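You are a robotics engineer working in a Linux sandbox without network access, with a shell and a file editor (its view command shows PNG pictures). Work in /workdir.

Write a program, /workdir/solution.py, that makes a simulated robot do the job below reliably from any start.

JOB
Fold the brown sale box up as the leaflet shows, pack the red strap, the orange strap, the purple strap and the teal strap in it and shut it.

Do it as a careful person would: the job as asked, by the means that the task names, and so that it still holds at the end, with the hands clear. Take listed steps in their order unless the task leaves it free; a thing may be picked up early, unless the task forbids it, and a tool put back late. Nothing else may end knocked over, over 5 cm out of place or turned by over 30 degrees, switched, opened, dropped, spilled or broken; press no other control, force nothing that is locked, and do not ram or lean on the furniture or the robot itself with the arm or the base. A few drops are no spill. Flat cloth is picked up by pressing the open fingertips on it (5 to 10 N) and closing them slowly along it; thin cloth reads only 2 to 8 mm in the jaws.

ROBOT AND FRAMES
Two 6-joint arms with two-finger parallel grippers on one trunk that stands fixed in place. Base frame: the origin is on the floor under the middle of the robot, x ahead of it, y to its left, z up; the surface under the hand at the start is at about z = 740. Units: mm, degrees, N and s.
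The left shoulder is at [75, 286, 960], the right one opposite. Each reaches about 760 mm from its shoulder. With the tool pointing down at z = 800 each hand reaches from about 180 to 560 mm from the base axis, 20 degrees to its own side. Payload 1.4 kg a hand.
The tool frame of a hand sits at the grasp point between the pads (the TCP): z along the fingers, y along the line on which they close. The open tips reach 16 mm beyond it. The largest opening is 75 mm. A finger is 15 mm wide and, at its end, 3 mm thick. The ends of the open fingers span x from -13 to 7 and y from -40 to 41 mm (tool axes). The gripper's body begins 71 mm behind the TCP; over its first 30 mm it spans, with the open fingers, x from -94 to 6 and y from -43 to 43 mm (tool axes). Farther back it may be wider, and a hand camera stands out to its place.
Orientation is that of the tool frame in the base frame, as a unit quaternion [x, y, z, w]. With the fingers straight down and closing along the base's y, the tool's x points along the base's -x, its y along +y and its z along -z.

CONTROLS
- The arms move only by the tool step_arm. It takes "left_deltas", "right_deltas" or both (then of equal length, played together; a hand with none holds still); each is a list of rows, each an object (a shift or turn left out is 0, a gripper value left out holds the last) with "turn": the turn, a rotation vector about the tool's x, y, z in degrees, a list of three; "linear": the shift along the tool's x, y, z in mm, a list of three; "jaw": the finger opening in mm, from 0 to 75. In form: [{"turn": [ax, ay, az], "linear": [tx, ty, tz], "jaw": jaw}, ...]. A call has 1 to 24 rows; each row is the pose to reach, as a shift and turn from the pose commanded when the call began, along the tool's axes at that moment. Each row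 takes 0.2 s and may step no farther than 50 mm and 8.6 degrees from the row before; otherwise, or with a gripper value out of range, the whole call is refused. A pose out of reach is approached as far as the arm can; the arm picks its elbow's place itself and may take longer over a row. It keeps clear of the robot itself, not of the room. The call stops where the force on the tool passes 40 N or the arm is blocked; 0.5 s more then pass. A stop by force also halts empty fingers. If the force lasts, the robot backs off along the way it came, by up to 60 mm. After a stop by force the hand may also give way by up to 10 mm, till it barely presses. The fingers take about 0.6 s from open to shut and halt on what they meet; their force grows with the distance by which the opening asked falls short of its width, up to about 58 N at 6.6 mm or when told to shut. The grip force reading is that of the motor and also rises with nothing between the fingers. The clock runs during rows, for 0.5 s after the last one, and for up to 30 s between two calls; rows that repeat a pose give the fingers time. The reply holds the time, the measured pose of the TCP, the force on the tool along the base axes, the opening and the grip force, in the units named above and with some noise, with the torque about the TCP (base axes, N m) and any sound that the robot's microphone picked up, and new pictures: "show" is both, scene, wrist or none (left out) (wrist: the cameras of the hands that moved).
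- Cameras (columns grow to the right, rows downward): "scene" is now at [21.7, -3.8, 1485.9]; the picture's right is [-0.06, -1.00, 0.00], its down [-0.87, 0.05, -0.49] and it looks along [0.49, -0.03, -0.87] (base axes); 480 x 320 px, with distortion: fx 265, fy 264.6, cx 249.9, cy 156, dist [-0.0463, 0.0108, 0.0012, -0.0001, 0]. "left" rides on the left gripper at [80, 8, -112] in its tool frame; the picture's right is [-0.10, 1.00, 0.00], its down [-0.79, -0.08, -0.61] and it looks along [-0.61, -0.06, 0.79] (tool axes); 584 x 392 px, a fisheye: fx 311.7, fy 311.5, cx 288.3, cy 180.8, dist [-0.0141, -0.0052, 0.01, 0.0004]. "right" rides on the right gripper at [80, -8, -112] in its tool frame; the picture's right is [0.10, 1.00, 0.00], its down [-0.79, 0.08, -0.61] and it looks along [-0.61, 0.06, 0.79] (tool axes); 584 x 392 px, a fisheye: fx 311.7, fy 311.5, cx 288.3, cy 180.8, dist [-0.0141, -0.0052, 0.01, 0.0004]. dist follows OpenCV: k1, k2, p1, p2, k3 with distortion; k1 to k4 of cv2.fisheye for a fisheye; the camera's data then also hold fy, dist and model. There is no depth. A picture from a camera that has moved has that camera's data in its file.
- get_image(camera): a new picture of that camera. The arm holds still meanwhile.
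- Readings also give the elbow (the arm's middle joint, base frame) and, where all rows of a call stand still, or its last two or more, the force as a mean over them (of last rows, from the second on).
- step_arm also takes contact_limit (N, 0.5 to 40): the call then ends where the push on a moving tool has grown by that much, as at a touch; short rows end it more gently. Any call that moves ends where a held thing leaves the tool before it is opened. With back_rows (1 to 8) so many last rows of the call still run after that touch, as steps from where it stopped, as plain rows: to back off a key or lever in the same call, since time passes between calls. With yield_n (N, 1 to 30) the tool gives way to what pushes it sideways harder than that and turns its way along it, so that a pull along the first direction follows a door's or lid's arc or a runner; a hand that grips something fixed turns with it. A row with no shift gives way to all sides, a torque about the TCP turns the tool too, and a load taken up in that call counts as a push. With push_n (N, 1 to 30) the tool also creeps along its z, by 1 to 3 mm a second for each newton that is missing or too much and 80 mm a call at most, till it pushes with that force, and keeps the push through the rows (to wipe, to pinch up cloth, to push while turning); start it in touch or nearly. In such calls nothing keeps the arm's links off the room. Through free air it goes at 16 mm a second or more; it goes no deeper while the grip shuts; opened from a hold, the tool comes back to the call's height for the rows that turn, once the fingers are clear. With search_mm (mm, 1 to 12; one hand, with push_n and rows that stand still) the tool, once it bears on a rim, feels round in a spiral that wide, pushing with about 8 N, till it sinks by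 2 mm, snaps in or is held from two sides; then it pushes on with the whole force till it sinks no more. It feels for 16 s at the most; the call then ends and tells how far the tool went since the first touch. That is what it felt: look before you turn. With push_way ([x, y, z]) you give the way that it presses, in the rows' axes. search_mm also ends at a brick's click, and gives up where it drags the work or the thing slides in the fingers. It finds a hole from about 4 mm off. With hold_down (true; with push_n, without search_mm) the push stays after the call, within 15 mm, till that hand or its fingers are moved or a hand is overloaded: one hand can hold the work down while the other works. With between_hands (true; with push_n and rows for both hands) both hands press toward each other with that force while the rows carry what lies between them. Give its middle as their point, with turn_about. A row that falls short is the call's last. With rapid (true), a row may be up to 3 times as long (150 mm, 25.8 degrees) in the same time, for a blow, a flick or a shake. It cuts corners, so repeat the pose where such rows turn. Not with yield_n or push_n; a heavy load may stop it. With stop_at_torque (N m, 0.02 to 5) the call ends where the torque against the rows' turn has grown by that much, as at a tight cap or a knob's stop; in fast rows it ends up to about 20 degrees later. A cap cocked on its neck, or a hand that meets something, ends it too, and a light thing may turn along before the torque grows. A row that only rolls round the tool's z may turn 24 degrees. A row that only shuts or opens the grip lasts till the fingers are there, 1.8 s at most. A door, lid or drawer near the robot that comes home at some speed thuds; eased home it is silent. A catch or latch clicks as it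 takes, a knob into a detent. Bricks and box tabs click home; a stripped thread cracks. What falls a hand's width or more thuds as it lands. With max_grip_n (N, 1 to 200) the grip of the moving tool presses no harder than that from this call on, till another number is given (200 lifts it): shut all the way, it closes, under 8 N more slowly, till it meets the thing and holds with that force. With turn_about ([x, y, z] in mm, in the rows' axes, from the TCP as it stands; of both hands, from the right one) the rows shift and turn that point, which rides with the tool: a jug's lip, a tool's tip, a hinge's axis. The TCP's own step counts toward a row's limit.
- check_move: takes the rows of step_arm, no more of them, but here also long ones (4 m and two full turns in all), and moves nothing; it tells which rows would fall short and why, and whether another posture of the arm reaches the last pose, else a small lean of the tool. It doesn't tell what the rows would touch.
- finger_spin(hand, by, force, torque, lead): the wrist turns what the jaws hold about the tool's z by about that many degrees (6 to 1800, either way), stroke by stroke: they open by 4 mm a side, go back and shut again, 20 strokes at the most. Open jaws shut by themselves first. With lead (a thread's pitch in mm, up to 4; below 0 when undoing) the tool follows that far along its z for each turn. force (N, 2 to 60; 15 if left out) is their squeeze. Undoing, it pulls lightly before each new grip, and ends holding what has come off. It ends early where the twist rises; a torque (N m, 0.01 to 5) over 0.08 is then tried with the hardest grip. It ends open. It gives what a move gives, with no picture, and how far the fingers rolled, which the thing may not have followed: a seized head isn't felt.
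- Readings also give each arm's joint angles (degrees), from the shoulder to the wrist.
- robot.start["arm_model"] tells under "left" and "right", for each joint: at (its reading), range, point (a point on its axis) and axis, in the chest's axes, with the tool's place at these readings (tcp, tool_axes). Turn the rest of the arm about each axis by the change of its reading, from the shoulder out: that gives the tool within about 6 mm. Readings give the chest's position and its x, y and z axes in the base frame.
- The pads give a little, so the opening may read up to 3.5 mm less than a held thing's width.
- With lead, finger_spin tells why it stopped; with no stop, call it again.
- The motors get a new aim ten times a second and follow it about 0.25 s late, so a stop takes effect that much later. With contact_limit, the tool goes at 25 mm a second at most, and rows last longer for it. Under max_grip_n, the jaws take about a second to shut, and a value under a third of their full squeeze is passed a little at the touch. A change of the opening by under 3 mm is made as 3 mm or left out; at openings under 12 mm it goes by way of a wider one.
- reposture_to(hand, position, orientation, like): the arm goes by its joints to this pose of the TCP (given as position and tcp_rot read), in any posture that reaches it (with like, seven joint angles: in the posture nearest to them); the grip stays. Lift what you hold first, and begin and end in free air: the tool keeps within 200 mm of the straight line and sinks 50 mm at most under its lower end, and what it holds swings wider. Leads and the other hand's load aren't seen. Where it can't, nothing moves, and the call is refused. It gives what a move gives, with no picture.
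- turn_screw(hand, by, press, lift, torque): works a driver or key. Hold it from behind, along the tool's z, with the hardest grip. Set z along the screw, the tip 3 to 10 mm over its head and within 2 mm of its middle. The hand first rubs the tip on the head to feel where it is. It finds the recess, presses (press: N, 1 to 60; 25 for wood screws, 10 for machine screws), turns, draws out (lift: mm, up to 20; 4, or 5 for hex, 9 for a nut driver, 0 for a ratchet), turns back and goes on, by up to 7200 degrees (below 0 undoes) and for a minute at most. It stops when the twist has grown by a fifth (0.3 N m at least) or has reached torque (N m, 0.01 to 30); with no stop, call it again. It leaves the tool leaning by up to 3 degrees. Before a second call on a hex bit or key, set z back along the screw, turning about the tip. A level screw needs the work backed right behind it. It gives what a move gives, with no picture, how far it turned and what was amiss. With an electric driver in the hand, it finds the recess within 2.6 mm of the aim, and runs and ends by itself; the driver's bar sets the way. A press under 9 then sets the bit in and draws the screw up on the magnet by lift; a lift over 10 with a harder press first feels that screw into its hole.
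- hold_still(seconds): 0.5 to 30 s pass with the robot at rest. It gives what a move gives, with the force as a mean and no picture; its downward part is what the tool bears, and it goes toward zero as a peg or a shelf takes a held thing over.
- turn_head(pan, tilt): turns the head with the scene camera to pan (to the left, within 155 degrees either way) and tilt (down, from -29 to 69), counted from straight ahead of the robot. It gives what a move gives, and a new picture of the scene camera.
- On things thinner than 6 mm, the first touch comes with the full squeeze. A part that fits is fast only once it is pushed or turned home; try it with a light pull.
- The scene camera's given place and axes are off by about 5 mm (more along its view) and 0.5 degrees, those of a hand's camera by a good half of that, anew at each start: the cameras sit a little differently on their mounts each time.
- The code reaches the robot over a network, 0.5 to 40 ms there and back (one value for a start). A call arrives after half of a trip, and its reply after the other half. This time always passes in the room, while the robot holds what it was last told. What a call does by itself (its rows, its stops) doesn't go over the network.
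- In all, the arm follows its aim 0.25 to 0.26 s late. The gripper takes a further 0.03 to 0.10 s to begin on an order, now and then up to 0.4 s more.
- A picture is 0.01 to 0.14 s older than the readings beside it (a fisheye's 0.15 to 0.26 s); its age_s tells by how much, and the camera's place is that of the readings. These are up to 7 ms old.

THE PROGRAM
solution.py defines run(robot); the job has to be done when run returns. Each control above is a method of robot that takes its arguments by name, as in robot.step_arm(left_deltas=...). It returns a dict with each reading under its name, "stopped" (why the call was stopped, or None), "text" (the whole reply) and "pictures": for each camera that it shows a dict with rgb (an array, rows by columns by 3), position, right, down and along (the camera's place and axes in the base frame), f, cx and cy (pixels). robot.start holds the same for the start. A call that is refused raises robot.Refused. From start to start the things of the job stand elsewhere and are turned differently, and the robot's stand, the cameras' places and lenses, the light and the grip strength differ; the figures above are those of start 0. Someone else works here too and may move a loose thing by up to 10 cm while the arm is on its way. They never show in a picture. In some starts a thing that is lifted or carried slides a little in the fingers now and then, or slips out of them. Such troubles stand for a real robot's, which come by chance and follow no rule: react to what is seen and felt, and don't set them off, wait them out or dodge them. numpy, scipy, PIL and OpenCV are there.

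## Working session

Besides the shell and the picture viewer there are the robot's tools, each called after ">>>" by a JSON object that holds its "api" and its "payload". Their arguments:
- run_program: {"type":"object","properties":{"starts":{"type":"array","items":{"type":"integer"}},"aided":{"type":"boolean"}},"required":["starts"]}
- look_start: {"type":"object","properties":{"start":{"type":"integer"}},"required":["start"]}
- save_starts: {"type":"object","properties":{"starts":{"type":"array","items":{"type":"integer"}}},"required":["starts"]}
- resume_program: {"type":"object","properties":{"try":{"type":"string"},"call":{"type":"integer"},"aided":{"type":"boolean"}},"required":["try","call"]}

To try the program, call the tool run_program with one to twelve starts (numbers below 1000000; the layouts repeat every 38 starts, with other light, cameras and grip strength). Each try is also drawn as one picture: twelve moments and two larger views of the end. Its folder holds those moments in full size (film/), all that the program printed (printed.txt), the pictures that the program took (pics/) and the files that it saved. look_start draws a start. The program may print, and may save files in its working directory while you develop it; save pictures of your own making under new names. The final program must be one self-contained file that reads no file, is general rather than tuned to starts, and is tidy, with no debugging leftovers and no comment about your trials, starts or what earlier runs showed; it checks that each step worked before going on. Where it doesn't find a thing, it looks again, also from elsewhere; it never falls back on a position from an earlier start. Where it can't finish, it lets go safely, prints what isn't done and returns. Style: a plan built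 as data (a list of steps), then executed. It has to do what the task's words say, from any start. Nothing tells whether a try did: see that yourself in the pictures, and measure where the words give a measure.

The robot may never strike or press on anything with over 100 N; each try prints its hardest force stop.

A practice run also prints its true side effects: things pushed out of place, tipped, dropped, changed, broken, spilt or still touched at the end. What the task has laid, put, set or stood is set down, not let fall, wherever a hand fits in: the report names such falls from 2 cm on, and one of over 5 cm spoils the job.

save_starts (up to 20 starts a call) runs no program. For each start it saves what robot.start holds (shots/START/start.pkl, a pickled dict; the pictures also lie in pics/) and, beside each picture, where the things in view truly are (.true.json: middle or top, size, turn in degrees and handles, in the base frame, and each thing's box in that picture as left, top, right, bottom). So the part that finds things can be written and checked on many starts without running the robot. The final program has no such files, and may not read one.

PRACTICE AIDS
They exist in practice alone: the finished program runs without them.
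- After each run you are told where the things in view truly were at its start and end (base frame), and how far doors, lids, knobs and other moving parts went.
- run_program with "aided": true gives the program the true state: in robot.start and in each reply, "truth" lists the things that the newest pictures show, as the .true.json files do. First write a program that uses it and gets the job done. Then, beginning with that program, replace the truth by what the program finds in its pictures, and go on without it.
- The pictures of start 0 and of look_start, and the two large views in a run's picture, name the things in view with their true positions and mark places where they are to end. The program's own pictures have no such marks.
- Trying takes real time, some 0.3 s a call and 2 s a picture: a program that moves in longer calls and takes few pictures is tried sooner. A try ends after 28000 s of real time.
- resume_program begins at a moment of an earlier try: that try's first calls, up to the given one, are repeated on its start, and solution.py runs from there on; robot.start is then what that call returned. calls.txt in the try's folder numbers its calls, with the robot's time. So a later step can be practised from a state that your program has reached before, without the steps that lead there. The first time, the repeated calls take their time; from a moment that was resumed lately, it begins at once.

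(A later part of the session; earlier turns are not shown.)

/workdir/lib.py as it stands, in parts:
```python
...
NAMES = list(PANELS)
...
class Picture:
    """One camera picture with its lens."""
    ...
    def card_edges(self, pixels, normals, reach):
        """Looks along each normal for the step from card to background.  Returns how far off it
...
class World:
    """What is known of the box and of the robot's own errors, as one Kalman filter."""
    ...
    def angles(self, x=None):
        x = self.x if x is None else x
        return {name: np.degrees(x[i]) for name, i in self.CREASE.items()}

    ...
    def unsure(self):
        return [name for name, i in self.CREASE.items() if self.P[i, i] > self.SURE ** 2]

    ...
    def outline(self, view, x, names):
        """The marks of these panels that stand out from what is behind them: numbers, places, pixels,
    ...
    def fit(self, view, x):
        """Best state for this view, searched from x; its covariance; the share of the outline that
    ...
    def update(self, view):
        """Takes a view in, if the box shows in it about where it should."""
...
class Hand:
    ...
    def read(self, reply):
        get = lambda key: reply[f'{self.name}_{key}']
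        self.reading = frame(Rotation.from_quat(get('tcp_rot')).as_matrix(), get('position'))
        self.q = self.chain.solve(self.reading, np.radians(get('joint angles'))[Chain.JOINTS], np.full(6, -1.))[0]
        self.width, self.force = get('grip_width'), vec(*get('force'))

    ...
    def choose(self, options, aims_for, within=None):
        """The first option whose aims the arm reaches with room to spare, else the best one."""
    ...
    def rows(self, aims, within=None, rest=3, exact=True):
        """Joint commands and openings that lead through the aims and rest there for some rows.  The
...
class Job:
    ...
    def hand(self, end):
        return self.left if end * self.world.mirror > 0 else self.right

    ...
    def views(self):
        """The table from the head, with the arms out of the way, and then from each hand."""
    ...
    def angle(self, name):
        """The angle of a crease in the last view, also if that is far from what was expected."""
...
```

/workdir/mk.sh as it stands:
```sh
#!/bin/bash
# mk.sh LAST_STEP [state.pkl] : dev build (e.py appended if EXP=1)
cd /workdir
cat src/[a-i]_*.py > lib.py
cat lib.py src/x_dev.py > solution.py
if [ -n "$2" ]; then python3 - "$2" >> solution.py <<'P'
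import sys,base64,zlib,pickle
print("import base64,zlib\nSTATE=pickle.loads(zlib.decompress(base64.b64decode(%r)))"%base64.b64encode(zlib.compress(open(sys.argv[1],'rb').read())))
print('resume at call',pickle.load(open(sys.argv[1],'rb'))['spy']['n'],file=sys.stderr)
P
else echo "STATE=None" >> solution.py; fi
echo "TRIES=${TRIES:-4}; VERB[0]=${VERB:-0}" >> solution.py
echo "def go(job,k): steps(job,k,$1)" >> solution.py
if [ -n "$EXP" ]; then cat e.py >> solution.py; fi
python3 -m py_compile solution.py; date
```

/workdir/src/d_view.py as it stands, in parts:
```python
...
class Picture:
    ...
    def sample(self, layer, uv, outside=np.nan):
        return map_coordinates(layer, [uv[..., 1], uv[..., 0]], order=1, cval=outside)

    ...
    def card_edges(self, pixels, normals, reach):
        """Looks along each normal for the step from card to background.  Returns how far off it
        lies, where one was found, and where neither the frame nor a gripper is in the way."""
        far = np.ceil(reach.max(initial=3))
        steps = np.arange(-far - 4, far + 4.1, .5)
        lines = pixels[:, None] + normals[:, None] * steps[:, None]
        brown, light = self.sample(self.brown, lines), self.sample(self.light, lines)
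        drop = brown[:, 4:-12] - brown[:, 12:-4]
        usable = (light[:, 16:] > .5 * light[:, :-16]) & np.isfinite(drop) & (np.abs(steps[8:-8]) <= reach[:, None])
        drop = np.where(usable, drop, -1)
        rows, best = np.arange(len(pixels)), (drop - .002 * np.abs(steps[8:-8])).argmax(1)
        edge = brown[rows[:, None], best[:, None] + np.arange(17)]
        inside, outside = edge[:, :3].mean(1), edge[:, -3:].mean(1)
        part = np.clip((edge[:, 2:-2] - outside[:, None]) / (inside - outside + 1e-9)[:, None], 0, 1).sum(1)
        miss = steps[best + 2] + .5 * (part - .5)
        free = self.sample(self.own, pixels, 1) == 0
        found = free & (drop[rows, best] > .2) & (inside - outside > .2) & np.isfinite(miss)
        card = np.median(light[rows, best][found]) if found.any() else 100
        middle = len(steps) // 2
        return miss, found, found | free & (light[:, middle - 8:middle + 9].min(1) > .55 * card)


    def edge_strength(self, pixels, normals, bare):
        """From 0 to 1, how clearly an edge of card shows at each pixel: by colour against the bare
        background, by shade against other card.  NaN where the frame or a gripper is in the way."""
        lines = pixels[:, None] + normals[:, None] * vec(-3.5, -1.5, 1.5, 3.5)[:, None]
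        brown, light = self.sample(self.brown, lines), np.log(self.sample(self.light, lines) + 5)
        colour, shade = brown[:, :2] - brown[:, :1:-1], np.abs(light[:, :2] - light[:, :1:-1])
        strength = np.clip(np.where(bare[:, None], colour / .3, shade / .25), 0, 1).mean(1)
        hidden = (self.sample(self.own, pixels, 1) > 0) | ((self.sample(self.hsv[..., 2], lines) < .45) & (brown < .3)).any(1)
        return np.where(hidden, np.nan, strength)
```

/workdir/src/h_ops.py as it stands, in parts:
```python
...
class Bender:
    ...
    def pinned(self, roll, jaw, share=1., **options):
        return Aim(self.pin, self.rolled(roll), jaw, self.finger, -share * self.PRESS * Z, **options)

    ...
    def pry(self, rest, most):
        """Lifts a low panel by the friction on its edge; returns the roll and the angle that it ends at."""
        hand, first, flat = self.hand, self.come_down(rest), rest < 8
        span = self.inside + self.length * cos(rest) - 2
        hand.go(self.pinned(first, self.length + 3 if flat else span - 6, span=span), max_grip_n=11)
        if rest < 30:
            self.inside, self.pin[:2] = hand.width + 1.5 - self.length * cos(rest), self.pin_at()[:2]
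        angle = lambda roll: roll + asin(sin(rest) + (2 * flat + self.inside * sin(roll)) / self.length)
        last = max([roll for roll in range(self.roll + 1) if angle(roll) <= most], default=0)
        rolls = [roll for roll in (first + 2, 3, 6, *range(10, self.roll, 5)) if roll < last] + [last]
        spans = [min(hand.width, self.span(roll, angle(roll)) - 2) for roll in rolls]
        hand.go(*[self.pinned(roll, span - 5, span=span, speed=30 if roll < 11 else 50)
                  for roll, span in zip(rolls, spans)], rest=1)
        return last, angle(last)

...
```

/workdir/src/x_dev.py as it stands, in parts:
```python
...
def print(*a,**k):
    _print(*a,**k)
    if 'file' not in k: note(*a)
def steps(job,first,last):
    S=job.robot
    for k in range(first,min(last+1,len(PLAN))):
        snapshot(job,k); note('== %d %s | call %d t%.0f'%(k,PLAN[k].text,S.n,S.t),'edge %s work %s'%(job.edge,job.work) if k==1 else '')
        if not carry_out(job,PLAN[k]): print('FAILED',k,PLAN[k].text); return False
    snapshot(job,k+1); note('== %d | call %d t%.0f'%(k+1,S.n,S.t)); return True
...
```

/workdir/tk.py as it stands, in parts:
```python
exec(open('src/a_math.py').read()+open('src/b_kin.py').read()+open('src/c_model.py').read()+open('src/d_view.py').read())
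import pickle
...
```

```bash
cd /workdir && cat > vw.py <<'P'
"""vw.py RUN VIEW [scale]: overlay of the estimated outline (after update) on a logged view"""
import sys,pickle,importlib.util,cv2,numpy as np
import os; os.system('cat /workdir/src/[a-i]_*.py > /workdir/lib.py')
from lib import *
def load(run):
    m,a,p,V=pickle.load(open(run+'/views.pkl','rb')); return dict(arm_model=m,**{'chest axes':a,'chest position':p}),V
def rebuild(start,v):
    w=World(start); w.__dict__.update({k:(x.copy() if hasattr(x,'copy') else x) for k,x in v['pre'].items() if k!='fit'})
    data=dict(v['view']['data']); data['rgb']=cv2.imdecode(v['png'],1)[...,::-1]
    P=Picture(data); P.__dict__.update({k:x for k,x in v['view'].items() if k!='data'})
    P.own=np.unpackbits(v['own'])[:P.own.size].reshape(P.own.shape)
    return w,P
def draw(w,P,x,s=2):
    im=cv2.resize(np.uint8(P.rgb[...,::-1]),None,fx=s,fy=s,interpolation=cv2.INTER_CUBIC)
    m,_,px,n,bare=w.outline(P,x,NAMES)
    for p,b in zip(px,bare): cv2.circle(im,tuple(int(c) for c in (p+.5)*s),1,(0,255,0) if b else (255,0,255),-1)
    return im
if __name__=='__main__':
    start,V=load(sys.argv[1]); ims=[]
    for k in sys.argv[2].split(','):
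        v=V[int(k)]; w,P=rebuild(start,v); x=v['x'].copy()
        if len(sys.argv)>3:
            for n,a in v['ang'].items(): x[w.CREASE[n]]=np.radians(a)
        ims.append(draw(w,P,x,2 if ',' not in sys.argv[2] else 1.2))
    H=max(i.shape[0] for i in ims); ims=[np.pad(i,((0,H-i.shape[0]),(0,0),(0,0))) for i in ims]
    cv2.imwrite('v/o.png',np.hstack(ims))
P
python3 vw.py runs/083_start1 5 t
```

```text
(no output)
```

View /workdir/v/o.png

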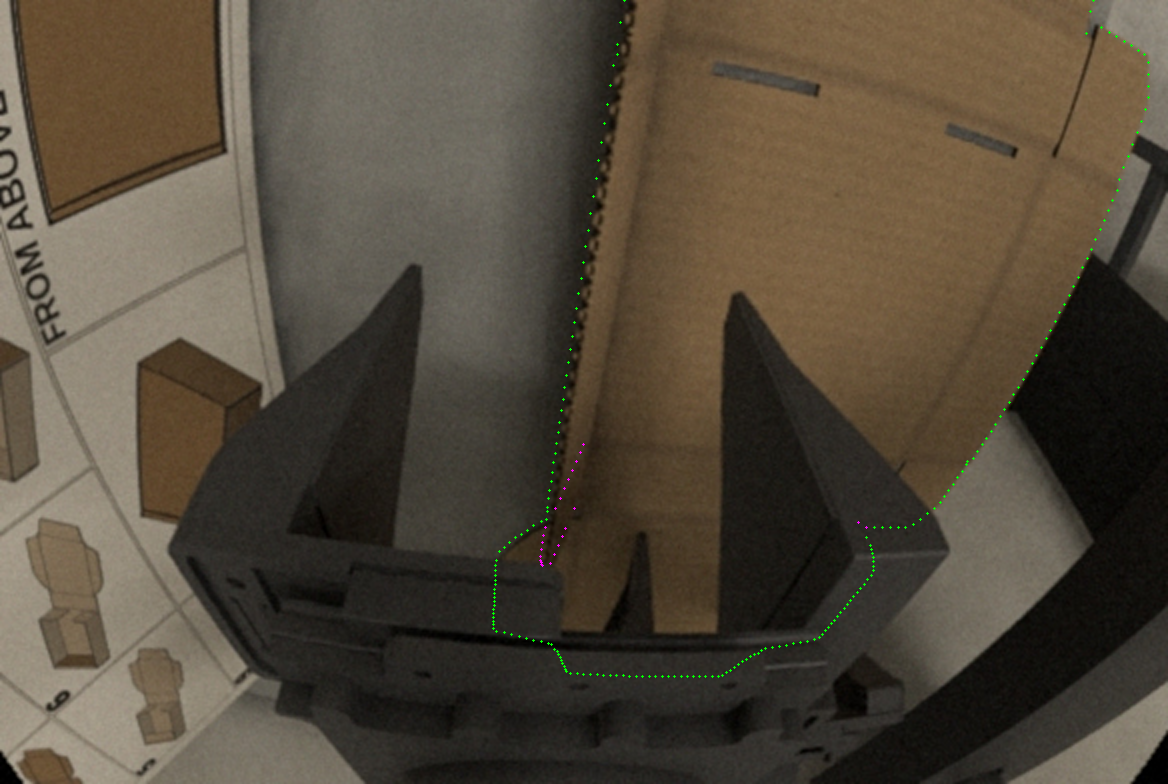

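```bash
cd /workdir && python3 - <<'P'
s=open('src/d_view.py').read()
s=s.replace("usable = (light[:, 16:] > .5 * light[:, :-16]) & np.isfinite(drop) & (np.abs(steps[8:-8]) <= reach[:, None])","usable = np.isfinite(drop) & (np.abs(steps[8:-8]) <= reach[:, None])")
s=s.replace("""        hidden = (self.sample(self.own, pixels, 1) > 0) | ((self.sample(self.hsv[..., 2], lines) < .45) & (brown < .3)).any(1)
        return np.where(hidden, np.nan, strength)""","""        gripper = (self.sample(self.hsv[..., 2], lines) < .45) & (brown < .3)
        hidden = (self.sample(self.own, pixels, 1) > 0) | gripper[:, 0] | gripper[:, -1] & ~bare
        return np.where(hidden, np.nan, strength)""")
s=s.replace("card)\n\n\n    def edge_strength","card)\n\n    def edge_strength")
open('src/d_view.py','w').write(s)
P
cat > ev.py <<'P'
"""ev.py [-q] RUN[:views]...: reruns update on logged views"""
import sys,time; from vw import *
SH=dict(zip(['side-','side+','front ear-','front ear+','back ear-','back ear+','front','top','inner','back','lid','wing-','wing+','flap'],'S- S+ FE- FE+ BE- BE+ F T I B L W- W+ FL'.split()))
np.set_printoptions(precision=1,suppress=True)
q='-q' in sys.argv; errs=[]; miss=0
for arg in [a for a in sys.argv[1:] if a!='-q']:
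    run,_,ks=arg.partition(':'); start,V=load(run)
    for k in (map(int,ks.split(',')) if ks else range(len(V))):
        v=V[k]; w,P=rebuild(start,v); uns=w.unsure(); sh=[]; fit=w.fit
        w.fit=lambda a,b:(lambda o:(sh.append(o[2]),o)[1])(fit(a,b)); t=time.time(); ok=w.update(P); a=w.angles(); T=v['ang']
        e=[(n,a[n]-T.get(n,0)) for n in uns if n not in w.unsure()]; errs+=[x for _,x in e]; miss+=len(uns)-len(e)
        if not q or not ok or any(abs(x)>6 for _,x in e):
            print(run[5:],k,(P.hand or 's')[0],'/'.join('%.2f'%s for s in sh),'' if ok else 'FAIL',w.x[:3]*(1,1,57.3)-v['box'],' '.join('%s %s(%.0f)'%(SH[n],'?' if n in w.unsure() else '%.0f'%a[n],T.get(n,-99)) for n in uns),'%.1fs'%(time.time()-t))
errs=np.array(errs); print('n',len(errs),'missed',miss,'mean %.1f rms %.1f'%(errs.mean(),np.sqrt((errs**2).mean())))
P
python3 ev.py runs/080_start1 runs/081_start1 runs/083_start1
```

```text
080_start1 0 s 1.00  [9.4 0.7 0.8]  0.1s
080_start1 1 l 0.94  [15.8 -3.7  0.6]  0.1s
080_start1 2 l 0.96  [13.7 -0.7  0.6]  0.1s
080_start1 3 l 0.96  [12.1  0.9  0.7]  0.1s
080_start1 4 r 0.92  [11.7  0.3  0.6]  0.1s
080_start1 5 r 0.93  [10.4 -0.2  0.5]  0.1s
080_start1 6 r 0.94  [10.1 -1.2  0.5]  0.1s
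080_start1 7 r 0.86  [ 9.7 -2.   0.7]  0.1s
080_start1 8 r 0.70/0.82  [10.6 -3.2 -0.3] S+ 6(3) 0.2s
080_start1 9 r 0.73/0.85  [10.7 -3.   0.3] S+ 20(16) 0.2s
080_start1 10 r 0.69/0.81  [10.9 -2.8  0.1] S+ 27(24) 0.2s
080_start1 11 r 0.67/0.80  [10.7 -2.5 -0.1] S+ 29(27) 0.3s
080_start1 12 r 0.71/0.84  [11.5 -3.3  0.3] S+ 36(32) 0.2s
080_start1 13 r 0.67/0.81  [12.4 -3.2  0.2] S+ 42(38) 0.2s
080_start1 14 r 0.67/0.80  [12.4 -3.  -0. ] S+ 66(63) 0.2s
080_start1 15 r 0.02 FAIL [50.5 -6.   5. ] S+ ?(78) FE+ ?(-0) BE+ ?(-0) 0.1s
080_start1 16 r 0.67/0.84  [11.3 -3.   0.4] S+ 78(78) FE+ -15(-0) BE+ 1(-0) 0.3s
081_start1 0 l 0.98  [ 8.  -2.4  0.2]  0.1s
081_start1 1 r 0.83  [ 9.2 -1.7  0.7]  0.1s
081_start1 2 r 0.74/0.83  [10.  -3.2 -0.4] S+ 4(2) 0.2s
081_start1 3 r 0.70/0.83  [10.8 -3.   0.5] S+ 12(13) 0.2s
081_start1 4 r 0.57/0.57  [11.8 -3.1 -0.2] S+ ?(24) FE+ ?(-0) BE+ ?(0) 0.2s
083_start1 0 l 0.98  [ 7.9 -2.6  0.2]  0.1s
083_start1 1 r 0.86  [ 9.  -2.1  0.7]  0.1s
083_start1 2 r 0.69/0.81  [10.6 -3.2 -0.4] S+ 8(5) 0.2s
083_start1 3 r 0.69/0.81  [10.2 -2.8  0.3] S+ 25(25) 0.2s
083_start1 4 r 0.70/0.80  [10.8 -3.1  0.2] S+ 44(42) 0.2s
083_start1 5 r 0.75/0.82  [11.1 -3.2  0. ] S+ 75(74) 0.2s
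083_start1 6 r 0.76/0.85  [11.6 -3.2  0. ] S+ 75(74) 0.4s
n 17 missed 6 mean 1.1 rms 4.3
```

```bash
cd /workdir && cat > dbg.py <<'P'
import sys; from vw import *
start,V=load(sys.argv[1]); v=V[int(sys.argv[2])]; w,P=rebuild(start,v); w.update(P)
s=2; im=cv2.resize(np.uint8(P.rgb[...,::-1]),None,fx=s,fy=s,interpolation=cv2.INTER_CUBIC)
m,_,px,n,bare=w.outline(P,w.x,NAMES); px,n=px[bare],n[bare]
miss,found,inview=P.card_edges(px,n,np.full(len(px),3.))
for p,nn,d,f,i in zip(px,n,miss,found,inview):
    if f: cv2.line(im,tuple(int(c) for c in (p+.5)*s),tuple(int(c) for c in (p+.5+nn*d*4)*s),(0,255,0) if abs(d)<1.5 else (0,0,255),1)
    elif i: cv2.circle(im,tuple(int(c) for c in (p+.5)*s),2,(255,0,0),-1)
cv2.imwrite('v/o.png',im)
P
python3 dbg.py runs/083_start1 3
```

```text
(no output)
```

View /workdir/v/o.png

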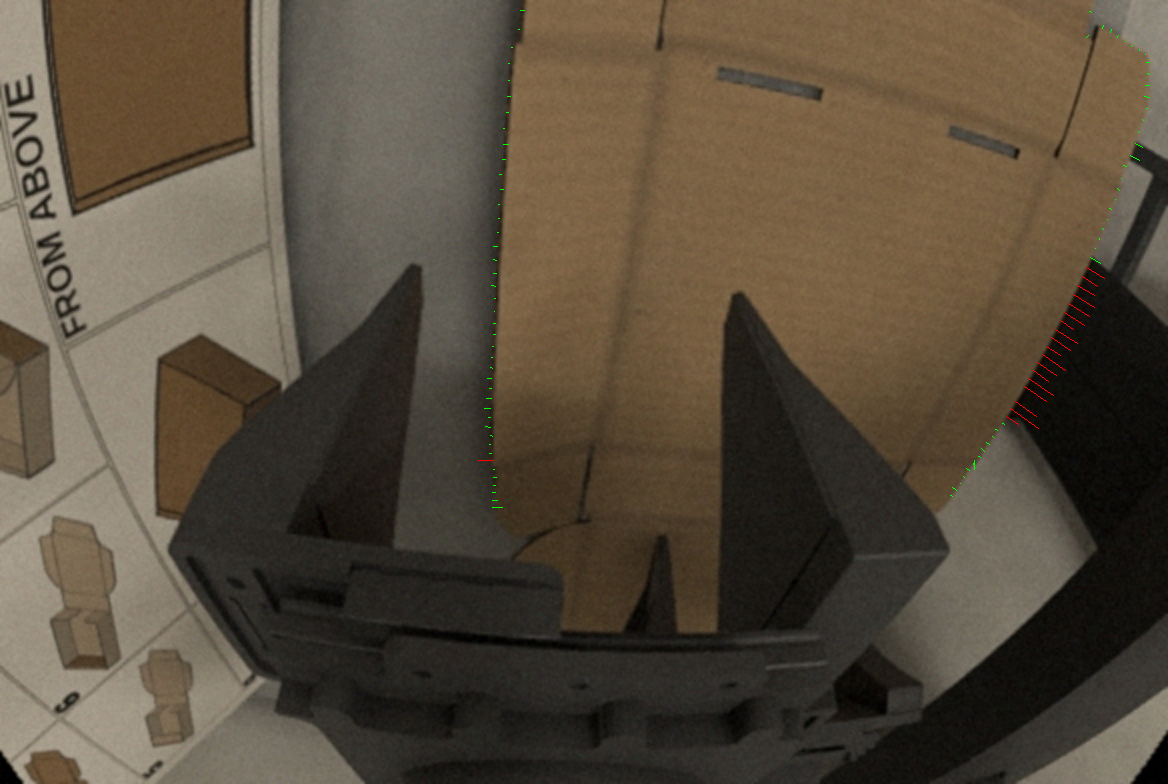

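```bash
cd /workdir && python3 - <<'P'
s=open('src/d_view.py').read()
s=s.replace("""        edge = brown[rows[:, None], best[:, None] + np.arange(17)]
        inside, outside = edge[:, :3].mean(1), edge[:, -3:].mean(1)
""","""        around = rows[:, None], best[:, None] + np.arange(17)
        edge, step = (brown * (light + 10))[around], brown[around][:, :3].mean(1) - brown[around][:, -3:].mean(1)
        inside, outside = edge[:, :3].mean(1), edge[:, -3:].mean(1)
""")
s=s.replace("(drop[rows, best] > .2) & (inside - outside > .2) & np.isfinite(miss)","(drop[rows, best] > .2) & (step > .2) & (inside > 1.4 * outside)")
open('src/d_view.py','w').write(s)
P
python3 ev.py runs/080_start1 runs/081_start1 runs/083_start1
```

```text
080_start1 0 s 1.00  [9.7 2.  0.7]  0.1s
080_start1 1 l 0.95  [15.2 -3.1  0.7]  0.1s
080_start1 2 l 0.97  [13.5 -0.7  0.6]  0.1s
080_start1 3 l 0.97  [12.2  1.   0.7]  0.1s
080_start1 4 r 0.92  [12.   0.5  0.6]  0.1s
080_start1 5 r 0.99  [10.3 -0.2  0.5]  0.1s
080_start1 6 r 0.94  [10.2 -1.3  0.5]  0.1s
080_start1 7 r 0.99  [ 9.6 -2.1  0.7]  0.1s
080_start1 8 r 0.98/1.00  [10.3 -3.3 -0.4] S+ 6(3) 0.3s
080_start1 9 r 1.00/1.00  [ 9.9 -3.1  0.3] S+ 19(16) 0.2s
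080_start1 10 r 1.00/0.99  [10.  -3.   0.1] S+ 27(24) 0.2s
080_start1 11 r 0.98/0.99  [ 9.8 -2.7 -0.1] S+ 29(27) 0.3s
080_start1 12 r 1.00/0.99  [10.5 -3.5  0.4] S+ 36(32) 0.2s
080_start1 13 r 1.00/1.00  [11.4 -3.3  0.3] S+ 42(38) 0.2s
080_start1 14 r 1.00/1.00  [11.6 -3.   0.1] S+ 66(63) 0.2s
080_start1 15 r 0.02 FAIL [50.5 -6.   5. ] S+ ?(78) FE+ ?(-0) BE+ ?(-0) 0.1s
080_start1 16 r 0.97/0.90  [11.1 -2.7  0.8] S+ 78(78) FE+ -9(-0) BE+ 0(-0) 0.3s
081_start1 0 l 1.00  [ 7.8 -2.9  0.2]  0.1s
081_start1 1 r 0.99  [ 9.2 -1.7  0.7]  0.1s
081_start1 2 r 1.00/1.00  [ 9.9 -3.4 -0.5] S+ 6(2) 0.2s
081_start1 3 r 0.98/0.98  [10.1 -3.1  0.5] S+ 11(13) 0.2s
081_start1 4 r 0.75/0.75  [11.3 -2.9 -0. ] S+ ?(24) FE+ ?(-0) BE+ ?(0) 0.2s
083_start1 0 l 0.99  [ 7.7 -3.1  0.2]  0.1s
083_start1 1 r 0.99  [ 9.  -2.1  0.7]  0.1s
083_start1 2 r 1.00/1.00  [10.1 -3.4 -0.5] S+ 8(5) 0.2s
083_start1 3 r 0.98/0.98  [ 8.9 -3.1  0.3] S+ 23(25) 0.2s
083_start1 4 r 1.00/0.98  [ 9.8 -3.   0.4] S+ 43(42) 0.2s
083_start1 5 r 0.98/0.96  [10.8 -3.4  0. ] S+ 75(74) 0.2s
083_start1 6 r 0.96/0.94  [11.3 -3.3  0. ] S+ 76(74) 0.4s
n 17 missed 6 mean 1.2 rms 3.3
```

```bash
cd /workdir && TRIES=2 ./mk.sh 12 runs/080_start1/s03.pkl
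```

```text
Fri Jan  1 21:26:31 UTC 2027resume at call 54
```

>>> {"api": "resume_program", "payload": {"try": "080_start1", "call": 54, "aided": true}}

```text
start 1: the program ran to its end; ended at 335 s after 119 calls; force stops 0; side effects: sale box is still touched; sale box lid is still touched; sale box left side is still touched; picture: runs/084_start1/film.png
truly, at the start (base frame, mm): brown sale box middle [390.0, -96.0, 741.0], turned 1.0 degrees; red strap middle [642.0, 340.0, 750.0], turned 92.0 degrees; brown sale box inside top [390.0, -94.0, 743.0], turned 1.0 degrees; orange strap middle [520.0, 357.0, 750.0], turned -107.0 degrees; purple strap middle [430.0, -369.0, 750.0], turned 40.0 degrees; teal strap middle [517.0, -411.0, 750.0], turned 61.0 degrees; brown sale box left lid wing middle [289.0, 122.0, 741.0], turned to 0.0 degrees (shut 90.0, open 0.0); brown sale box lid middle [385.0, 121.0, 741.0], turned to 0.0 degrees (shut 90.0, open 0.0); brown sale box left back ear middle [282.0, 12.0, 741.0], turned to 0.0 degrees (shut 90.0, open 0.0); brown sale box back wall middle [387.0, 15.0, 741.0], turned to -0.0 degrees (shut 90.0, open 0.0); brown sale box left front ear middle [287.0, -211.0, 741.0], turned to -0.0 degrees (shut 90.0, open 0.0); brown sale box front wall middle [393.0, -207.0, 741.0], turned to -0.0 degrees (shut 90.0, open 0.0); brown sale box wall top middle [394.0, -235.0, 741.0], turned to -0.0 degrees (shut 90.0, open 0.0); brown sale box inner wall middle [395.0, -263.0, 741.0], turned to 0.0 degrees (shut 90.0, open 0.0); brown sale box lid flap middle [382.0, 222.0, 741.0], turned to 0.0 degrees (shut 90.0, open 0.0); brown sale box left side middle [284.0, -99.0, 741.0], turned to -0.0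 degrees (shut 90.0, open 0.0)
truly, at the end (base frame, mm): brown sale box middle [388.0, -98.0, 741.0], turned 1.0 degrees; red strap middle [529.0, 274.0, 750.0], turned 84.0 degrees; brown sale box inside top [388.0, -96.0, 743.0], turned 1.0 degrees; orange strap middle [520.0, 357.0, 750.0], turned -107.0 degrees; teal strap middle [517.0, -411.0, 750.0], turned 61.0 degrees; brown sale box left side middle [293.0, -100.0, 762.0], turned to 56.7 degrees (shut 90.0, open 0.0); brown sale box back wall middle [387.0, 13.0, 741.0], turned to -0.0 degrees (shut 90.0, open 0.0); brown sale box lid middle [385.0, 119.0, 741.0], turned to 0.0 degrees (shut 90.0, open 0.0); brown sale box left front ear middle [295.0, -212.0, 762.0], turned to 0.0 degrees (shut 90.0, open 0.0); brown sale box right back ear middle [473.0, 14.0, 766.0], turned to -4.3 degrees (shut 90.0, open 0.0); brown sale box left back ear middle [292.0, 11.0, 762.0], turned to 0.0 degrees (shut 90.0, open 0.0); brown sale box front wall middle [390.0, -209.0, 742.0], turned to 0.0 degrees (shut 90.0, open 0.0); brown sale box left lid wing middle [289.0, 121.0, 742.0], turned to 0.1 degrees (shut 90.0, open 0.0); brown sale box right lid wing middle [481.0, 124.0, 742.0], turned to 0.1 degrees (shut 90.0, open 0.0); brown sale box wall top middle [391.0, -237.0, 742.0], turned to -0.0 degrees (shut 90.0, open 0.0); brown sale box inner wall middle [391.0, -265.0, 742.0], turned to -0.0 degrees (shut 90.0, open 0.0)
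truly, parts that move: brown sale box left lid wing turns from 90 (shut) to 0 (open) degrees: 0 at the start, 0 to 0.1 on the way, 0.1 at the end; brown sale box lid turns from 90 (shut) to 0 (open) degrees: 0 at the start, 0 to 0 on the way, 0 at the end; brown sale box left back ear turns from 90 (shut) to 0 (open) degrees: 0 at the start, 0 to 0 on the way, 0 at the end; brown sale box back wall turns from 90 (shut) to 0 (open) degrees: -0 at the start, -0 to -0 on the way, -0 at the end; brown sale box left front ear turns from 90 (shut) to 0 (open) degrees: -0 at the start, -0 to -0 on the way, 0 at the end; brown sale box front wall turns from 90 (shut) to 0 (open) degrees: -0 at the start, -0 to -0 on the way, 0 at the end; brown sale box wall top turns from 90 (shut) to 0 (open) degrees: -0 at the start, -0 to -0 on the way, -0 at the end; brown sale box inner wall turns from 90 (shut) to 0 (open) degrees: 0 at the start, 0 to 0 on the way, -0 at the end
Trouble in "fold the near side up": the right hand does not reach that far
Trouble in "fold the near side up": the right hand does not reach that far
FAILED 4 fold the near side up
```

```bash
cd /workdir && cat $(ls -d runs/* | tail -1)/log.txt
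```

```text
== 3 fold the far side up | call 54 t100 
  v0 l 1.00 box [397.7 -99.1   1.2] err [ 7.7 -3.1  0.2]   
    61 l d[-0.9  4.3 -0.9] F[-3.  2. 20.] w75 g0 
  v1 r 0.99 box [399.1 -98.5   1.7] err [ 9.1 -2.5  0.7]   
    68 r d[0.1 1.2 0.2] F[-6.  0. 25.] w74 g0 
    69 r d[12.1  2.6 -1.7] F[-1. -0. 21.] w57 g11 
    70 r d[-6.4 -2.2 -3. ] F[ 0.  1. 22.] w47 g0 S+ 4
  v2 r 1.00/1.00 box [400.5 -99.1   1.4] err [10.5 -3.1  0.4] S+ 7(4)  
    77 r d[ 0.1  0.9 -2.4] F[-6. -2. 23.] w74 g0 
    78 r d[ 0.8  1.5 -2. ] F[ 2.  1. 21.] w67 g9 
   !! stop 79 stopped in row 15 (right hand): the held thing left the tool; the commanded
    82 r d[ 5.2 -2.4 -2.9] F[ 7. -1. 18.] w50 g0 S+ 23
  v3 r 1.00/1.00 box [398.3 -99.5   0.9] err [10.3 -2.5 -0.1] S+ 27(23)  
    92 r d[-3.4  0.6 -2.1] F[-1. -0. 25.] w75 g0 
    93 r d[-3.1  1.  -1.7] F[ 3. -0. 20.] w70 g8 
    94 r d[ 6.4 -2.6 -1.5] F[ 6. -1. 20.] w44 g8 S+ 85
    95 r d[ 1.8 -3.3 -0.2] F[-1. -0. -1.] w74 g0 S+ 42
  v4 r 1.00/1.00 box [398.1 -99.1   1. ] err [10.1 -2.1 -0. ] S+ 44(42)  
    104 r d[ 2.1  3.4 -1.8] F[ 1.  0. 25.] w74 g0 
    105 r d[ 3.5  4.  -1.6] F[ 2. -1. 21.] w60 g2 S+ 47
    106 r d[ 0.   0.8 -3. ] F[ 1. -1. 22.] w16 g2 FE+ -3 S+ 136 BE+ -3
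    107 r d[ 2.  1. -3.] F[ 4.  0. 20.] w16 g0 FE+ -1 S+ 134 BE+ -1
    108 r d[ 4.2 -2.6  0.3] F[-1.  0. -1.] w75 g0 S+ 74
  v5 r 1.00/0.98 box [398.8 -99.4   0.9] err [10.8 -2.4 -0.1] S+ 75(74)  
    118 r d[-0.6  1.7 -1.9] F[ 0. -0. 24.] w75 g0 
    119 r d[ 3.8  0.4 -0.7] F[-1. -0. 17.] w28 g5 FE+ -10 S+ 140 BE+ -10
    120 r d[2.4 0.9 0.1] F[ 2. -0. 14.] w28 g3 FE+ -18 S+ 145 BE+ -19
    121 r d[1.5 1.4 2.8] F[-4. -1.  1.] w75 g0 FE+ -4 S+ 84 BE+ -4
  v6 r 0.98/0.94 box [398.5 -98.3   0.9] err [10.5 -1.3 -0.1] S+ 85(84) FE+ ?(-4) BE+ -11(-4)  
== 4 fold the near side up | call 122 t233 
  v7 r 0.96/0.96 box [397.9 -96.6   0.9] err [ 9.9  0.4 -0.1] FE+ ?(-4) | off: BE+ -11(-4)
    128 r d[-6.1 -2.7 -2. ] F[-1. -0. 25.] w75 g1 
    129 r d[-3.4 -1.4 -0.4] F[-2.  0. 26.] w69 g12 
    130 r d[-2.3  0.4 -0.5] F[-3. -1. 23.] w55 g6 S- 62
    131 r d[0.8 0.8 2.3] F[ 0. -1. -2.] w75 g0 S- 30
  v8 r 1.00/0.97 box [398.7 -95.4   0.8] err [10.7  1.6 -0.2] FE+ ?(-4) S- 27(30) | off: BE+ -10(-4)
    140 r d[-3.9 -1.1 -1.5] F[-2. -1. 26.] w75 g0 
    141 r d[-3.1 -0.4 -0.4] F[-2.  0. 26.] w67 g7 
    142 r d[-5.2  0.7 -0.7] F[-5. -1. 26.] w41 g0 S- 97
    143 r d[1.  4.2 0.5] F[ 1. -0. -1.] w75 g0 S- 50
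  v9 r 1.00/0.97 box [398.5 -90.4   0.7] err [10.5  6.6 -0.3] FE+ ?(-4) S- 49(50) | off: BE+ -10(-4)
    152 r d[-4.1 -1.  -1.5] F[-1.  0. 26.] w75 g0 
    153 r d[-2.5  0.6 -0.2] F[-1.  0. 25.] w59 g0 S- 61
Trouble in "fold the near side up": the right hand does not reach that far
  v10 s 0.80/0.98 box [398.6 -97.6   0.8] err [10.6  0.4 -0.2] FE+ -7(-4) S- 52(50) | off: BE+ -10(-4)
  v11 l 0.92 box [396.3 -99.5   0.9] err [ 8.3 -1.5 -0.1]   
    163 l d[-1.6  4.2 -0.6] F[ 2.  1. 18.] w75 g0 
  v12 r 0.99 box [398.1 -96.9   0.9] err [10.1  1.1 -0.1]   
    172 r d[-4.9 -0.2 -1.8] F[-1. -2. 26.] w74 g0 
    173 r d[-4.5 -0.3 -1.6] F[-3.  0. 23.] w62 g0 S- 57
Trouble in "fold the near side up": the right hand does not reach that far
FAILED 4 fold the near side up
```

```bash
cd /workdir && python3 - <<'P'
s=open('src/h_ops.py').read()
s=s.replace("""        last = max([roll for roll in range(self.roll + 1) if angle(roll) <= most], default=0)
""","""        reach = hand.choose(range(self.roll, 20, -4), lambda roll: [self.pinned(roll, 45)])
        last = max([roll for roll in range(reach + 1) if angle(roll) <= most], default=0)
""")
open('src/h_ops.py','w').write(s)
P
TRIES=2 ./mk.sh 2
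```

```text
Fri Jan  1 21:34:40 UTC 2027
```

>>> {"api": "run_program", "payload": {"starts": [23,26,17], "aided": true}}

```text
start 23: the program ran to its end; ended at 172 s after 105 calls; force stops 0; side effects: none; picture: runs/085_start23/film.png
truly, at the start (base frame, mm): brown sale box middle [454.0, 123.0, 741.0], turned -37.0 degrees; red strap middle [352.0, 371.0, 750.0], turned 55.0 degrees; brown sale box inside top [455.0, 124.0, 743.0], turned -37.0 degrees; orange strap middle [461.0, 497.0, 750.0], turned -4.0 degrees; purple strap middle [516.0, -174.0, 750.0], turned 142.0 degrees; teal strap middle [620.0, -283.0, 750.0], turned -39.0 degrees; brown sale box left back ear middle [436.0, 275.0, 741.0], turned to 0.0 degrees (shut 90.0, open 0.0); brown sale box left side middle [369.0, 187.0, 741.0], turned to 0.0 degrees (shut 90.0, open 0.0); blue cable middle [420.0, -505.0, 743.0]; brown sale box left lid wing middle [509.0, 357.0, 741.0], turned to 0.0 degrees (shut 90.0, open 0.0); brown sale box back wall middle [521.0, 212.0, 741.0], turned to -0.0 degrees (shut 90.0, open 0.0); brown sale box left front ear middle [302.0, 96.0, 741.0], turned to -0.0 degrees (shut 90.0, open 0.0); red cable middle [417.0, -594.0, 743.0]; brown sale box lid middle [584.0, 297.0, 741.0], turned to 0.0 degrees (shut 90.0, open 0.0); blue plug middle [515.0, -482.0, 747.0], turned -90.0 degrees; blue plug middle [521.0, -527.0, 747.0], turned -90.0 degrees
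truly, at the end (base frame, mm): brown sale box middle [398.0, -92.0, 742.0], turned -3.0 degrees; red strap middle [380.0, 393.0, 750.0], turned 57.0 degrees; brown sale box inside top [398.0, -90.0, 743.0], turned -3.0 degrees; orange strap middle [461.0, 497.0, 750.0], turned -4.0 degrees; purple strap middle [537.0, -299.0, 750.0], turned 124.0 degrees; teal strap middle [533.0, -389.0, 750.0], turned -48.0 degrees; brown sale box lid middle [410.0, 125.0, 741.0], turned to 0.0 degrees (shut 90.0, open 0.0); brown sale box lid flap middle [415.0, 226.0, 742.0], turned to 0.0 degrees (shut 90.0, open 0.0); brown sale box front wall middle [392.0, -203.0, 742.0], turned to 0.0 degrees (shut 90.0, open 0.0); brown sale box left lid wing middle [314.0, 134.0, 742.0], turned to 0.0 degrees (shut 90.0, open 0.0); brown sale box right lid wing middle [506.0, 123.0, 742.0], turned to 0.1 degrees (shut 90.0, open 0.0); brown sale box wall top middle [390.0, -231.0, 742.0], turned to -0.0 degrees (shut 90.0, open 0.0); brown sale box right side middle [504.0, -98.0, 742.0], turned to 0.0 degrees (shut 90.0, open 0.0); brown sale box left side middle [292.0, -86.0, 742.0], turned to 0.0 degrees (shut 90.0, open 0.0); brown sale box right front ear middle [498.0, -210.0, 742.0], turned to 0.0 degrees (shut 90.0, open 0.0); brown sale box left front ear middle [286.0, -198.0, 742.0], turned to 0.0 degrees (shut 90.0, open 0.0)
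truly, parts that move: brown sale box left back ear turns from 90 (shut) to 0 (open) degrees: 0 at the start, 0 to 0 on the way, 0 at the end; brown sale box left side turns from 90 (shut) to 0 (open) degrees: 0 at the start, 0 to 0 on the way, 0 at the end; brown sale box left lid wing turns from 90 (shut) to 0 (open) degrees: 0 at the start, 0 to 0 on the way, 0 at the end; brown sale box back wall turns from 90 (shut) to 0 (open) degrees: -0 at the start, -0 to -0 on the way, -0 at the end; brown sale box left front ear turns from 90 (shut) to 0 (open) degrees: -0 at the start, -0 to -0 on the way, 0 at the end; brown sale box lid turns from 90 (shut) to 0 (open) degrees: 0 at the start, 0 to 0 on the way, 0 at the end; brown sale box front wall turns from 90 (shut) to 0 (open) degrees: -0 at the start, -0 to -0 on the way, 0 at the end; brown sale box right back ear turns from 90 (shut) to 0 (open) degrees: 0 at the start, 0 to 0 on the way, 0 at the end

start 26: the program ran to its end; ended at 254 s after 162 calls; force stops 0; side effects: none; picture: runs/085_start26/film.png
truly, at the start (base frame, mm): brown sale box middle [469.0, 10.0, 741.0], turned 47.0 degrees; red strap middle [501.0, 377.0, 750.0], turned 158.0 degrees; brown sale box inside top [468.0, 12.0, 743.0], turned 47.0 degrees; orange strap middle [638.0, 187.0, 750.0], turned 154.0 degrees; purple strap middle [398.0, -298.0, 750.0], turned -69.0 degrees; teal strap middle [463.0, -372.0, 750.0], turned -2.0 degrees; brown sale box lid middle [311.0, 159.0, 741.0], turned to -0.0 degrees (shut 90.0, open 0.0); brown sale box left lid wing middle [243.0, 92.0, 741.0], turned to 0.0 degrees (shut 90.0, open 0.0); brown sale box back wall middle [388.0, 87.0, 741.0], turned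 to -0.0 degrees (shut 90.0, open 0.0); brown sale box left back ear middle [316.0, 9.0, 741.0], turned to 0.0 degrees (shut 90.0, open 0.0); brown sale box right lid wing middle [374.0, 232.0, 741.0], turned to 0.0 degrees (shut 90.0, open 0.0); brown sale box lid flap middle [237.0, 229.0, 741.0], turned to -0.0 degrees (shut 90.0, open 0.0); brown sale box right back ear middle [461.0, 164.0, 741.0], turned to 0.0 degrees (shut 90.0, open 0.0); brown sale box left side middle [396.0, -67.0, 741.0], turned to 0.0 degrees (shut 90.0, open 0.0); brown sale box left front ear middle [478.0, -144.0, 741.0], turned to -0.0 degrees (shut 90.0, open 0.0); brown sale box right side middle [542.0, 88.0, 741.0], turned to -0.0 degrees (shut 90.0, open 0.0)
truly, at the end (base frame, mm): brown sale box middle [412.0, -86.0, 742.0], turned 4.0 degrees; red strap middle [501.0, 377.0, 750.0], turned 158.0 degrees; brown sale box inside top [411.0, -84.0, 743.0], turned 4.0 degrees; orange strap middle [540.0, 270.0, 750.0], turned 160.0 degrees; purple strap middle [548.0, -306.0, 750.0], turned -94.0 degrees; teal strap middle [498.0, -383.0, 750.0], turned -5.0 degrees; brown sale box lid middle [398.0, 131.0, 741.0], turned to 0.0 degrees (shut 90.0, open 0.0); brown sale box lid flap middle [392.0, 232.0, 742.0], turned to 0.0 degrees (shut 90.0, open 0.0); brown sale box front wall middle [418.0, -197.0, 742.0], turned to 0.0 degrees (shut 90.0, open 0.0); brown sale box right lid wing middle [494.0, 140.0, 742.0], turned to 0.1 degrees (shut 90.0, open 0.0); brown sale box wall top middle [420.0, -225.0, 742.0], turned to -0.0 degrees (shut 90.0, open 0.0); brown sale box left side middle [306.0, -92.0, 742.0], turned to 0.0 degrees (shut 90.0, open 0.0); brown sale box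 left lid wing middle [302.0, 128.0, 742.0], turned to 0.1 degrees (shut 90.0, open 0.0); brown sale box right side middle [517.0, -79.0, 742.0], turned to 0.0 degrees (shut 90.0, open 0.0); brown sale box left front ear middle [313.0, -205.0, 742.0], turned to 0.0 degrees (shut 90.0, open 0.0); brown sale box inner wall middle [422.0, -252.0, 742.0], turned to -0.0 degrees (shut 90.0, open 0.0)
truly, parts that move: brown sale box lid turns from 90 (shut) to 0 (open) degrees: -0 at the start, -0 to -0 on the way, 0 at the end; brown sale box left lid wing turns from 90 (shut) to 0 (open) degrees: 0 at the start, 0 to 0.1 on the way, 0.1 at the end; brown sale box back wall turns from 90 (shut) to 0 (open) degrees: -0 at the start, -0 to -0 on the way, -0 at the end; brown sale box left back ear turns from 90 (shut) to 0 (open) degrees: 0 at the start, 0 to 0 on the way, 0 at the end; brown sale box right lid wing turns from 90 (shut) to 0 (open) degrees: 0 at the start, 0 to 0.1 on the way, 0.1 at the end; brown sale box lid flap turns from 90 (shut) to 0 (open) degrees: -0 at the start, -0 to -0 on the way, 0 at the end; brown sale box right back ear turns from 90 (shut) to 0 (open) degrees: 0 at the start, 0 to 0 on the way, 0 at the end; brown sale box left side turns from 90 (shut) to 0 (open) degrees: 0 at the start, 0 to 0 on the way, 0 at the end
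Trouble in "move the straps out of the way": the purple strap is not in the fingers
Trouble in "slide the blank within reach": the box does not slide into place
Trouble in "slide the blank within reach": the box does not slide into place
FAILED 2 slide the blank within reach

start 17: the program ran to its end; ended at 100 s after 61 calls; force stops 0; side effects: none; picture: runs/085_start17/film.png
truly, at the start (base frame, mm): brown sale box middle [501.0, 134.0, 741.0], turned -164.0 degrees; red strap middle [417.0, 419.0, 750.0], turned -169.0 degrees; brown sale box inside top [502.0, 132.0, 743.0], turned -164.0 degrees; orange strap middle [476.0, 519.0, 750.0], turned 162.0 degrees; purple strap middle [387.0, -116.0, 750.0], turned -96.0 degrees; teal strap middle [512.0, -293.0, 750.0], turned 137.0 degrees; brown sale box right front ear middle [369.0, 214.0, 741.0], turned to -0.0 degrees (shut 90.0, open 0.0); blue cable middle [420.0, -505.0, 743.0]; brown sale box right side middle [399.0, 105.0, 741.0], turned to 0.0 degrees (shut 90.0, open 0.0); brown sale box wall top middle [464.0, 268.0, 741.0], turned to -0.0 degrees (shut 90.0, open 0.0); brown sale box front wall middle [471.0, 241.0, 741.0], turned to -0.0 degrees (shut 90.0, open 0.0); brown sale box inner wall middle [456.0, 295.0, 741.0], turned to 0.0 degrees (shut 90.0, open 0.0); blue plug middle [515.0, -482.0, 747.0], turned -90.0 degrees; red cable middle [417.0, -594.0, 743.0]; blue plug middle [521.0, -527.0, 747.0], turned -90.0 degrees; brown sale box right back ear middle [429.0, -1.0, 741.0], turned to 0.0 degrees (shut 90.0, open 0.0)
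truly, at the end (base frame, mm): brown sale box middle [416.0, 90.0, 742.0], turned -177.0 degrees; red strap middle [417.0, 419.0, 750.0], turned -169.0 degrees; brown sale box inside top [416.0, 88.0, 743.0], turned -177.0 degrees; orange strap middle [476.0, 519.0, 750.0], turned 162.0 degrees; purple strap middle [414.0, -306.0, 750.0], turned -127.0 degrees; teal strap middle [512.0, -293.0, 750.0], turned 137.0 degrees; brown sale box lid middle [427.0, -127.0, 741.0], turned to 0.0 degrees (shut 90.0, open 0.0); brown sale box lid flap middle [432.0, -228.0, 742.0], turned to 0.0 degrees (shut 90.0, open 0.0); brown sale box front wall middle [411.0, 201.0, 742.0], turned to 0.0 degrees (shut 90.0, open 0.0); brown sale box right lid wing middle [331.0, -135.0, 742.0], turned to 0.0 degrees (shut 90.0, open 0.0); brown sale box wall top middle [409.0, 229.0, 742.0], turned to 0.0 degrees (shut 90.0, open 0.0); brown sale box left side middle [522.0, 95.0, 742.0], turned to 0.0 degrees (shut 90.0, open 0.0); brown sale box left lid wing middle [523.0, -126.0, 742.0], turned to 0.0 degrees (shut 90.0, open 0.0); brown sale box right side middle [310.0, 85.0, 742.0], turned to 0.0 degrees (shut 90.0, open 0.0); brown sale box left front ear middle [517.0, 208.0, 742.0], turned to 0.0 degrees (shut 90.0, open 0.0); brown sale box right front ear middle [305.0, 197.0, 742.0], turned to 0.0 degrees (shut 90.0, open 0.0)
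truly, parts that move: brown sale box right front ear turns from 90 (shut) to 0 (open) degrees: -0 at the start, -0 to -0 on the way, 0 at the end; brown sale box right side turns from 90 (shut) to 0 (open) degrees: 0 at the start, 0 to 0 on the way, 0 at the end; brown sale box wall top turns from 90 (shut) to 0 (open) degrees: -0 at the start, -0 to -0 on the way, 0 at the end; brown sale box front wall turns from 90 (shut) to 0 (open) degrees: -0 at the start, -0 to -0 on the way, 0 at the end; brown sale box inner wall turns from 90 (shut) to 0 (open) degrees: 0 at the start, 0 to 0 on the way, 0 at the end; brown sale box right back ear turns from 90 (shut) to 0 (open) degrees: 0 at the start, 0 to 0 on the way, 0 at the end; brown sale box right lid wing turns from 90 (shut) to 0 (open) degrees: 0 at the start, 0 to 0 on the way, 0 at the end; brown sale box left front ear turns from 90 (shut) to 0 (open) degrees: -0 at the start, -0 to -0 on the way, 0 at the end
```

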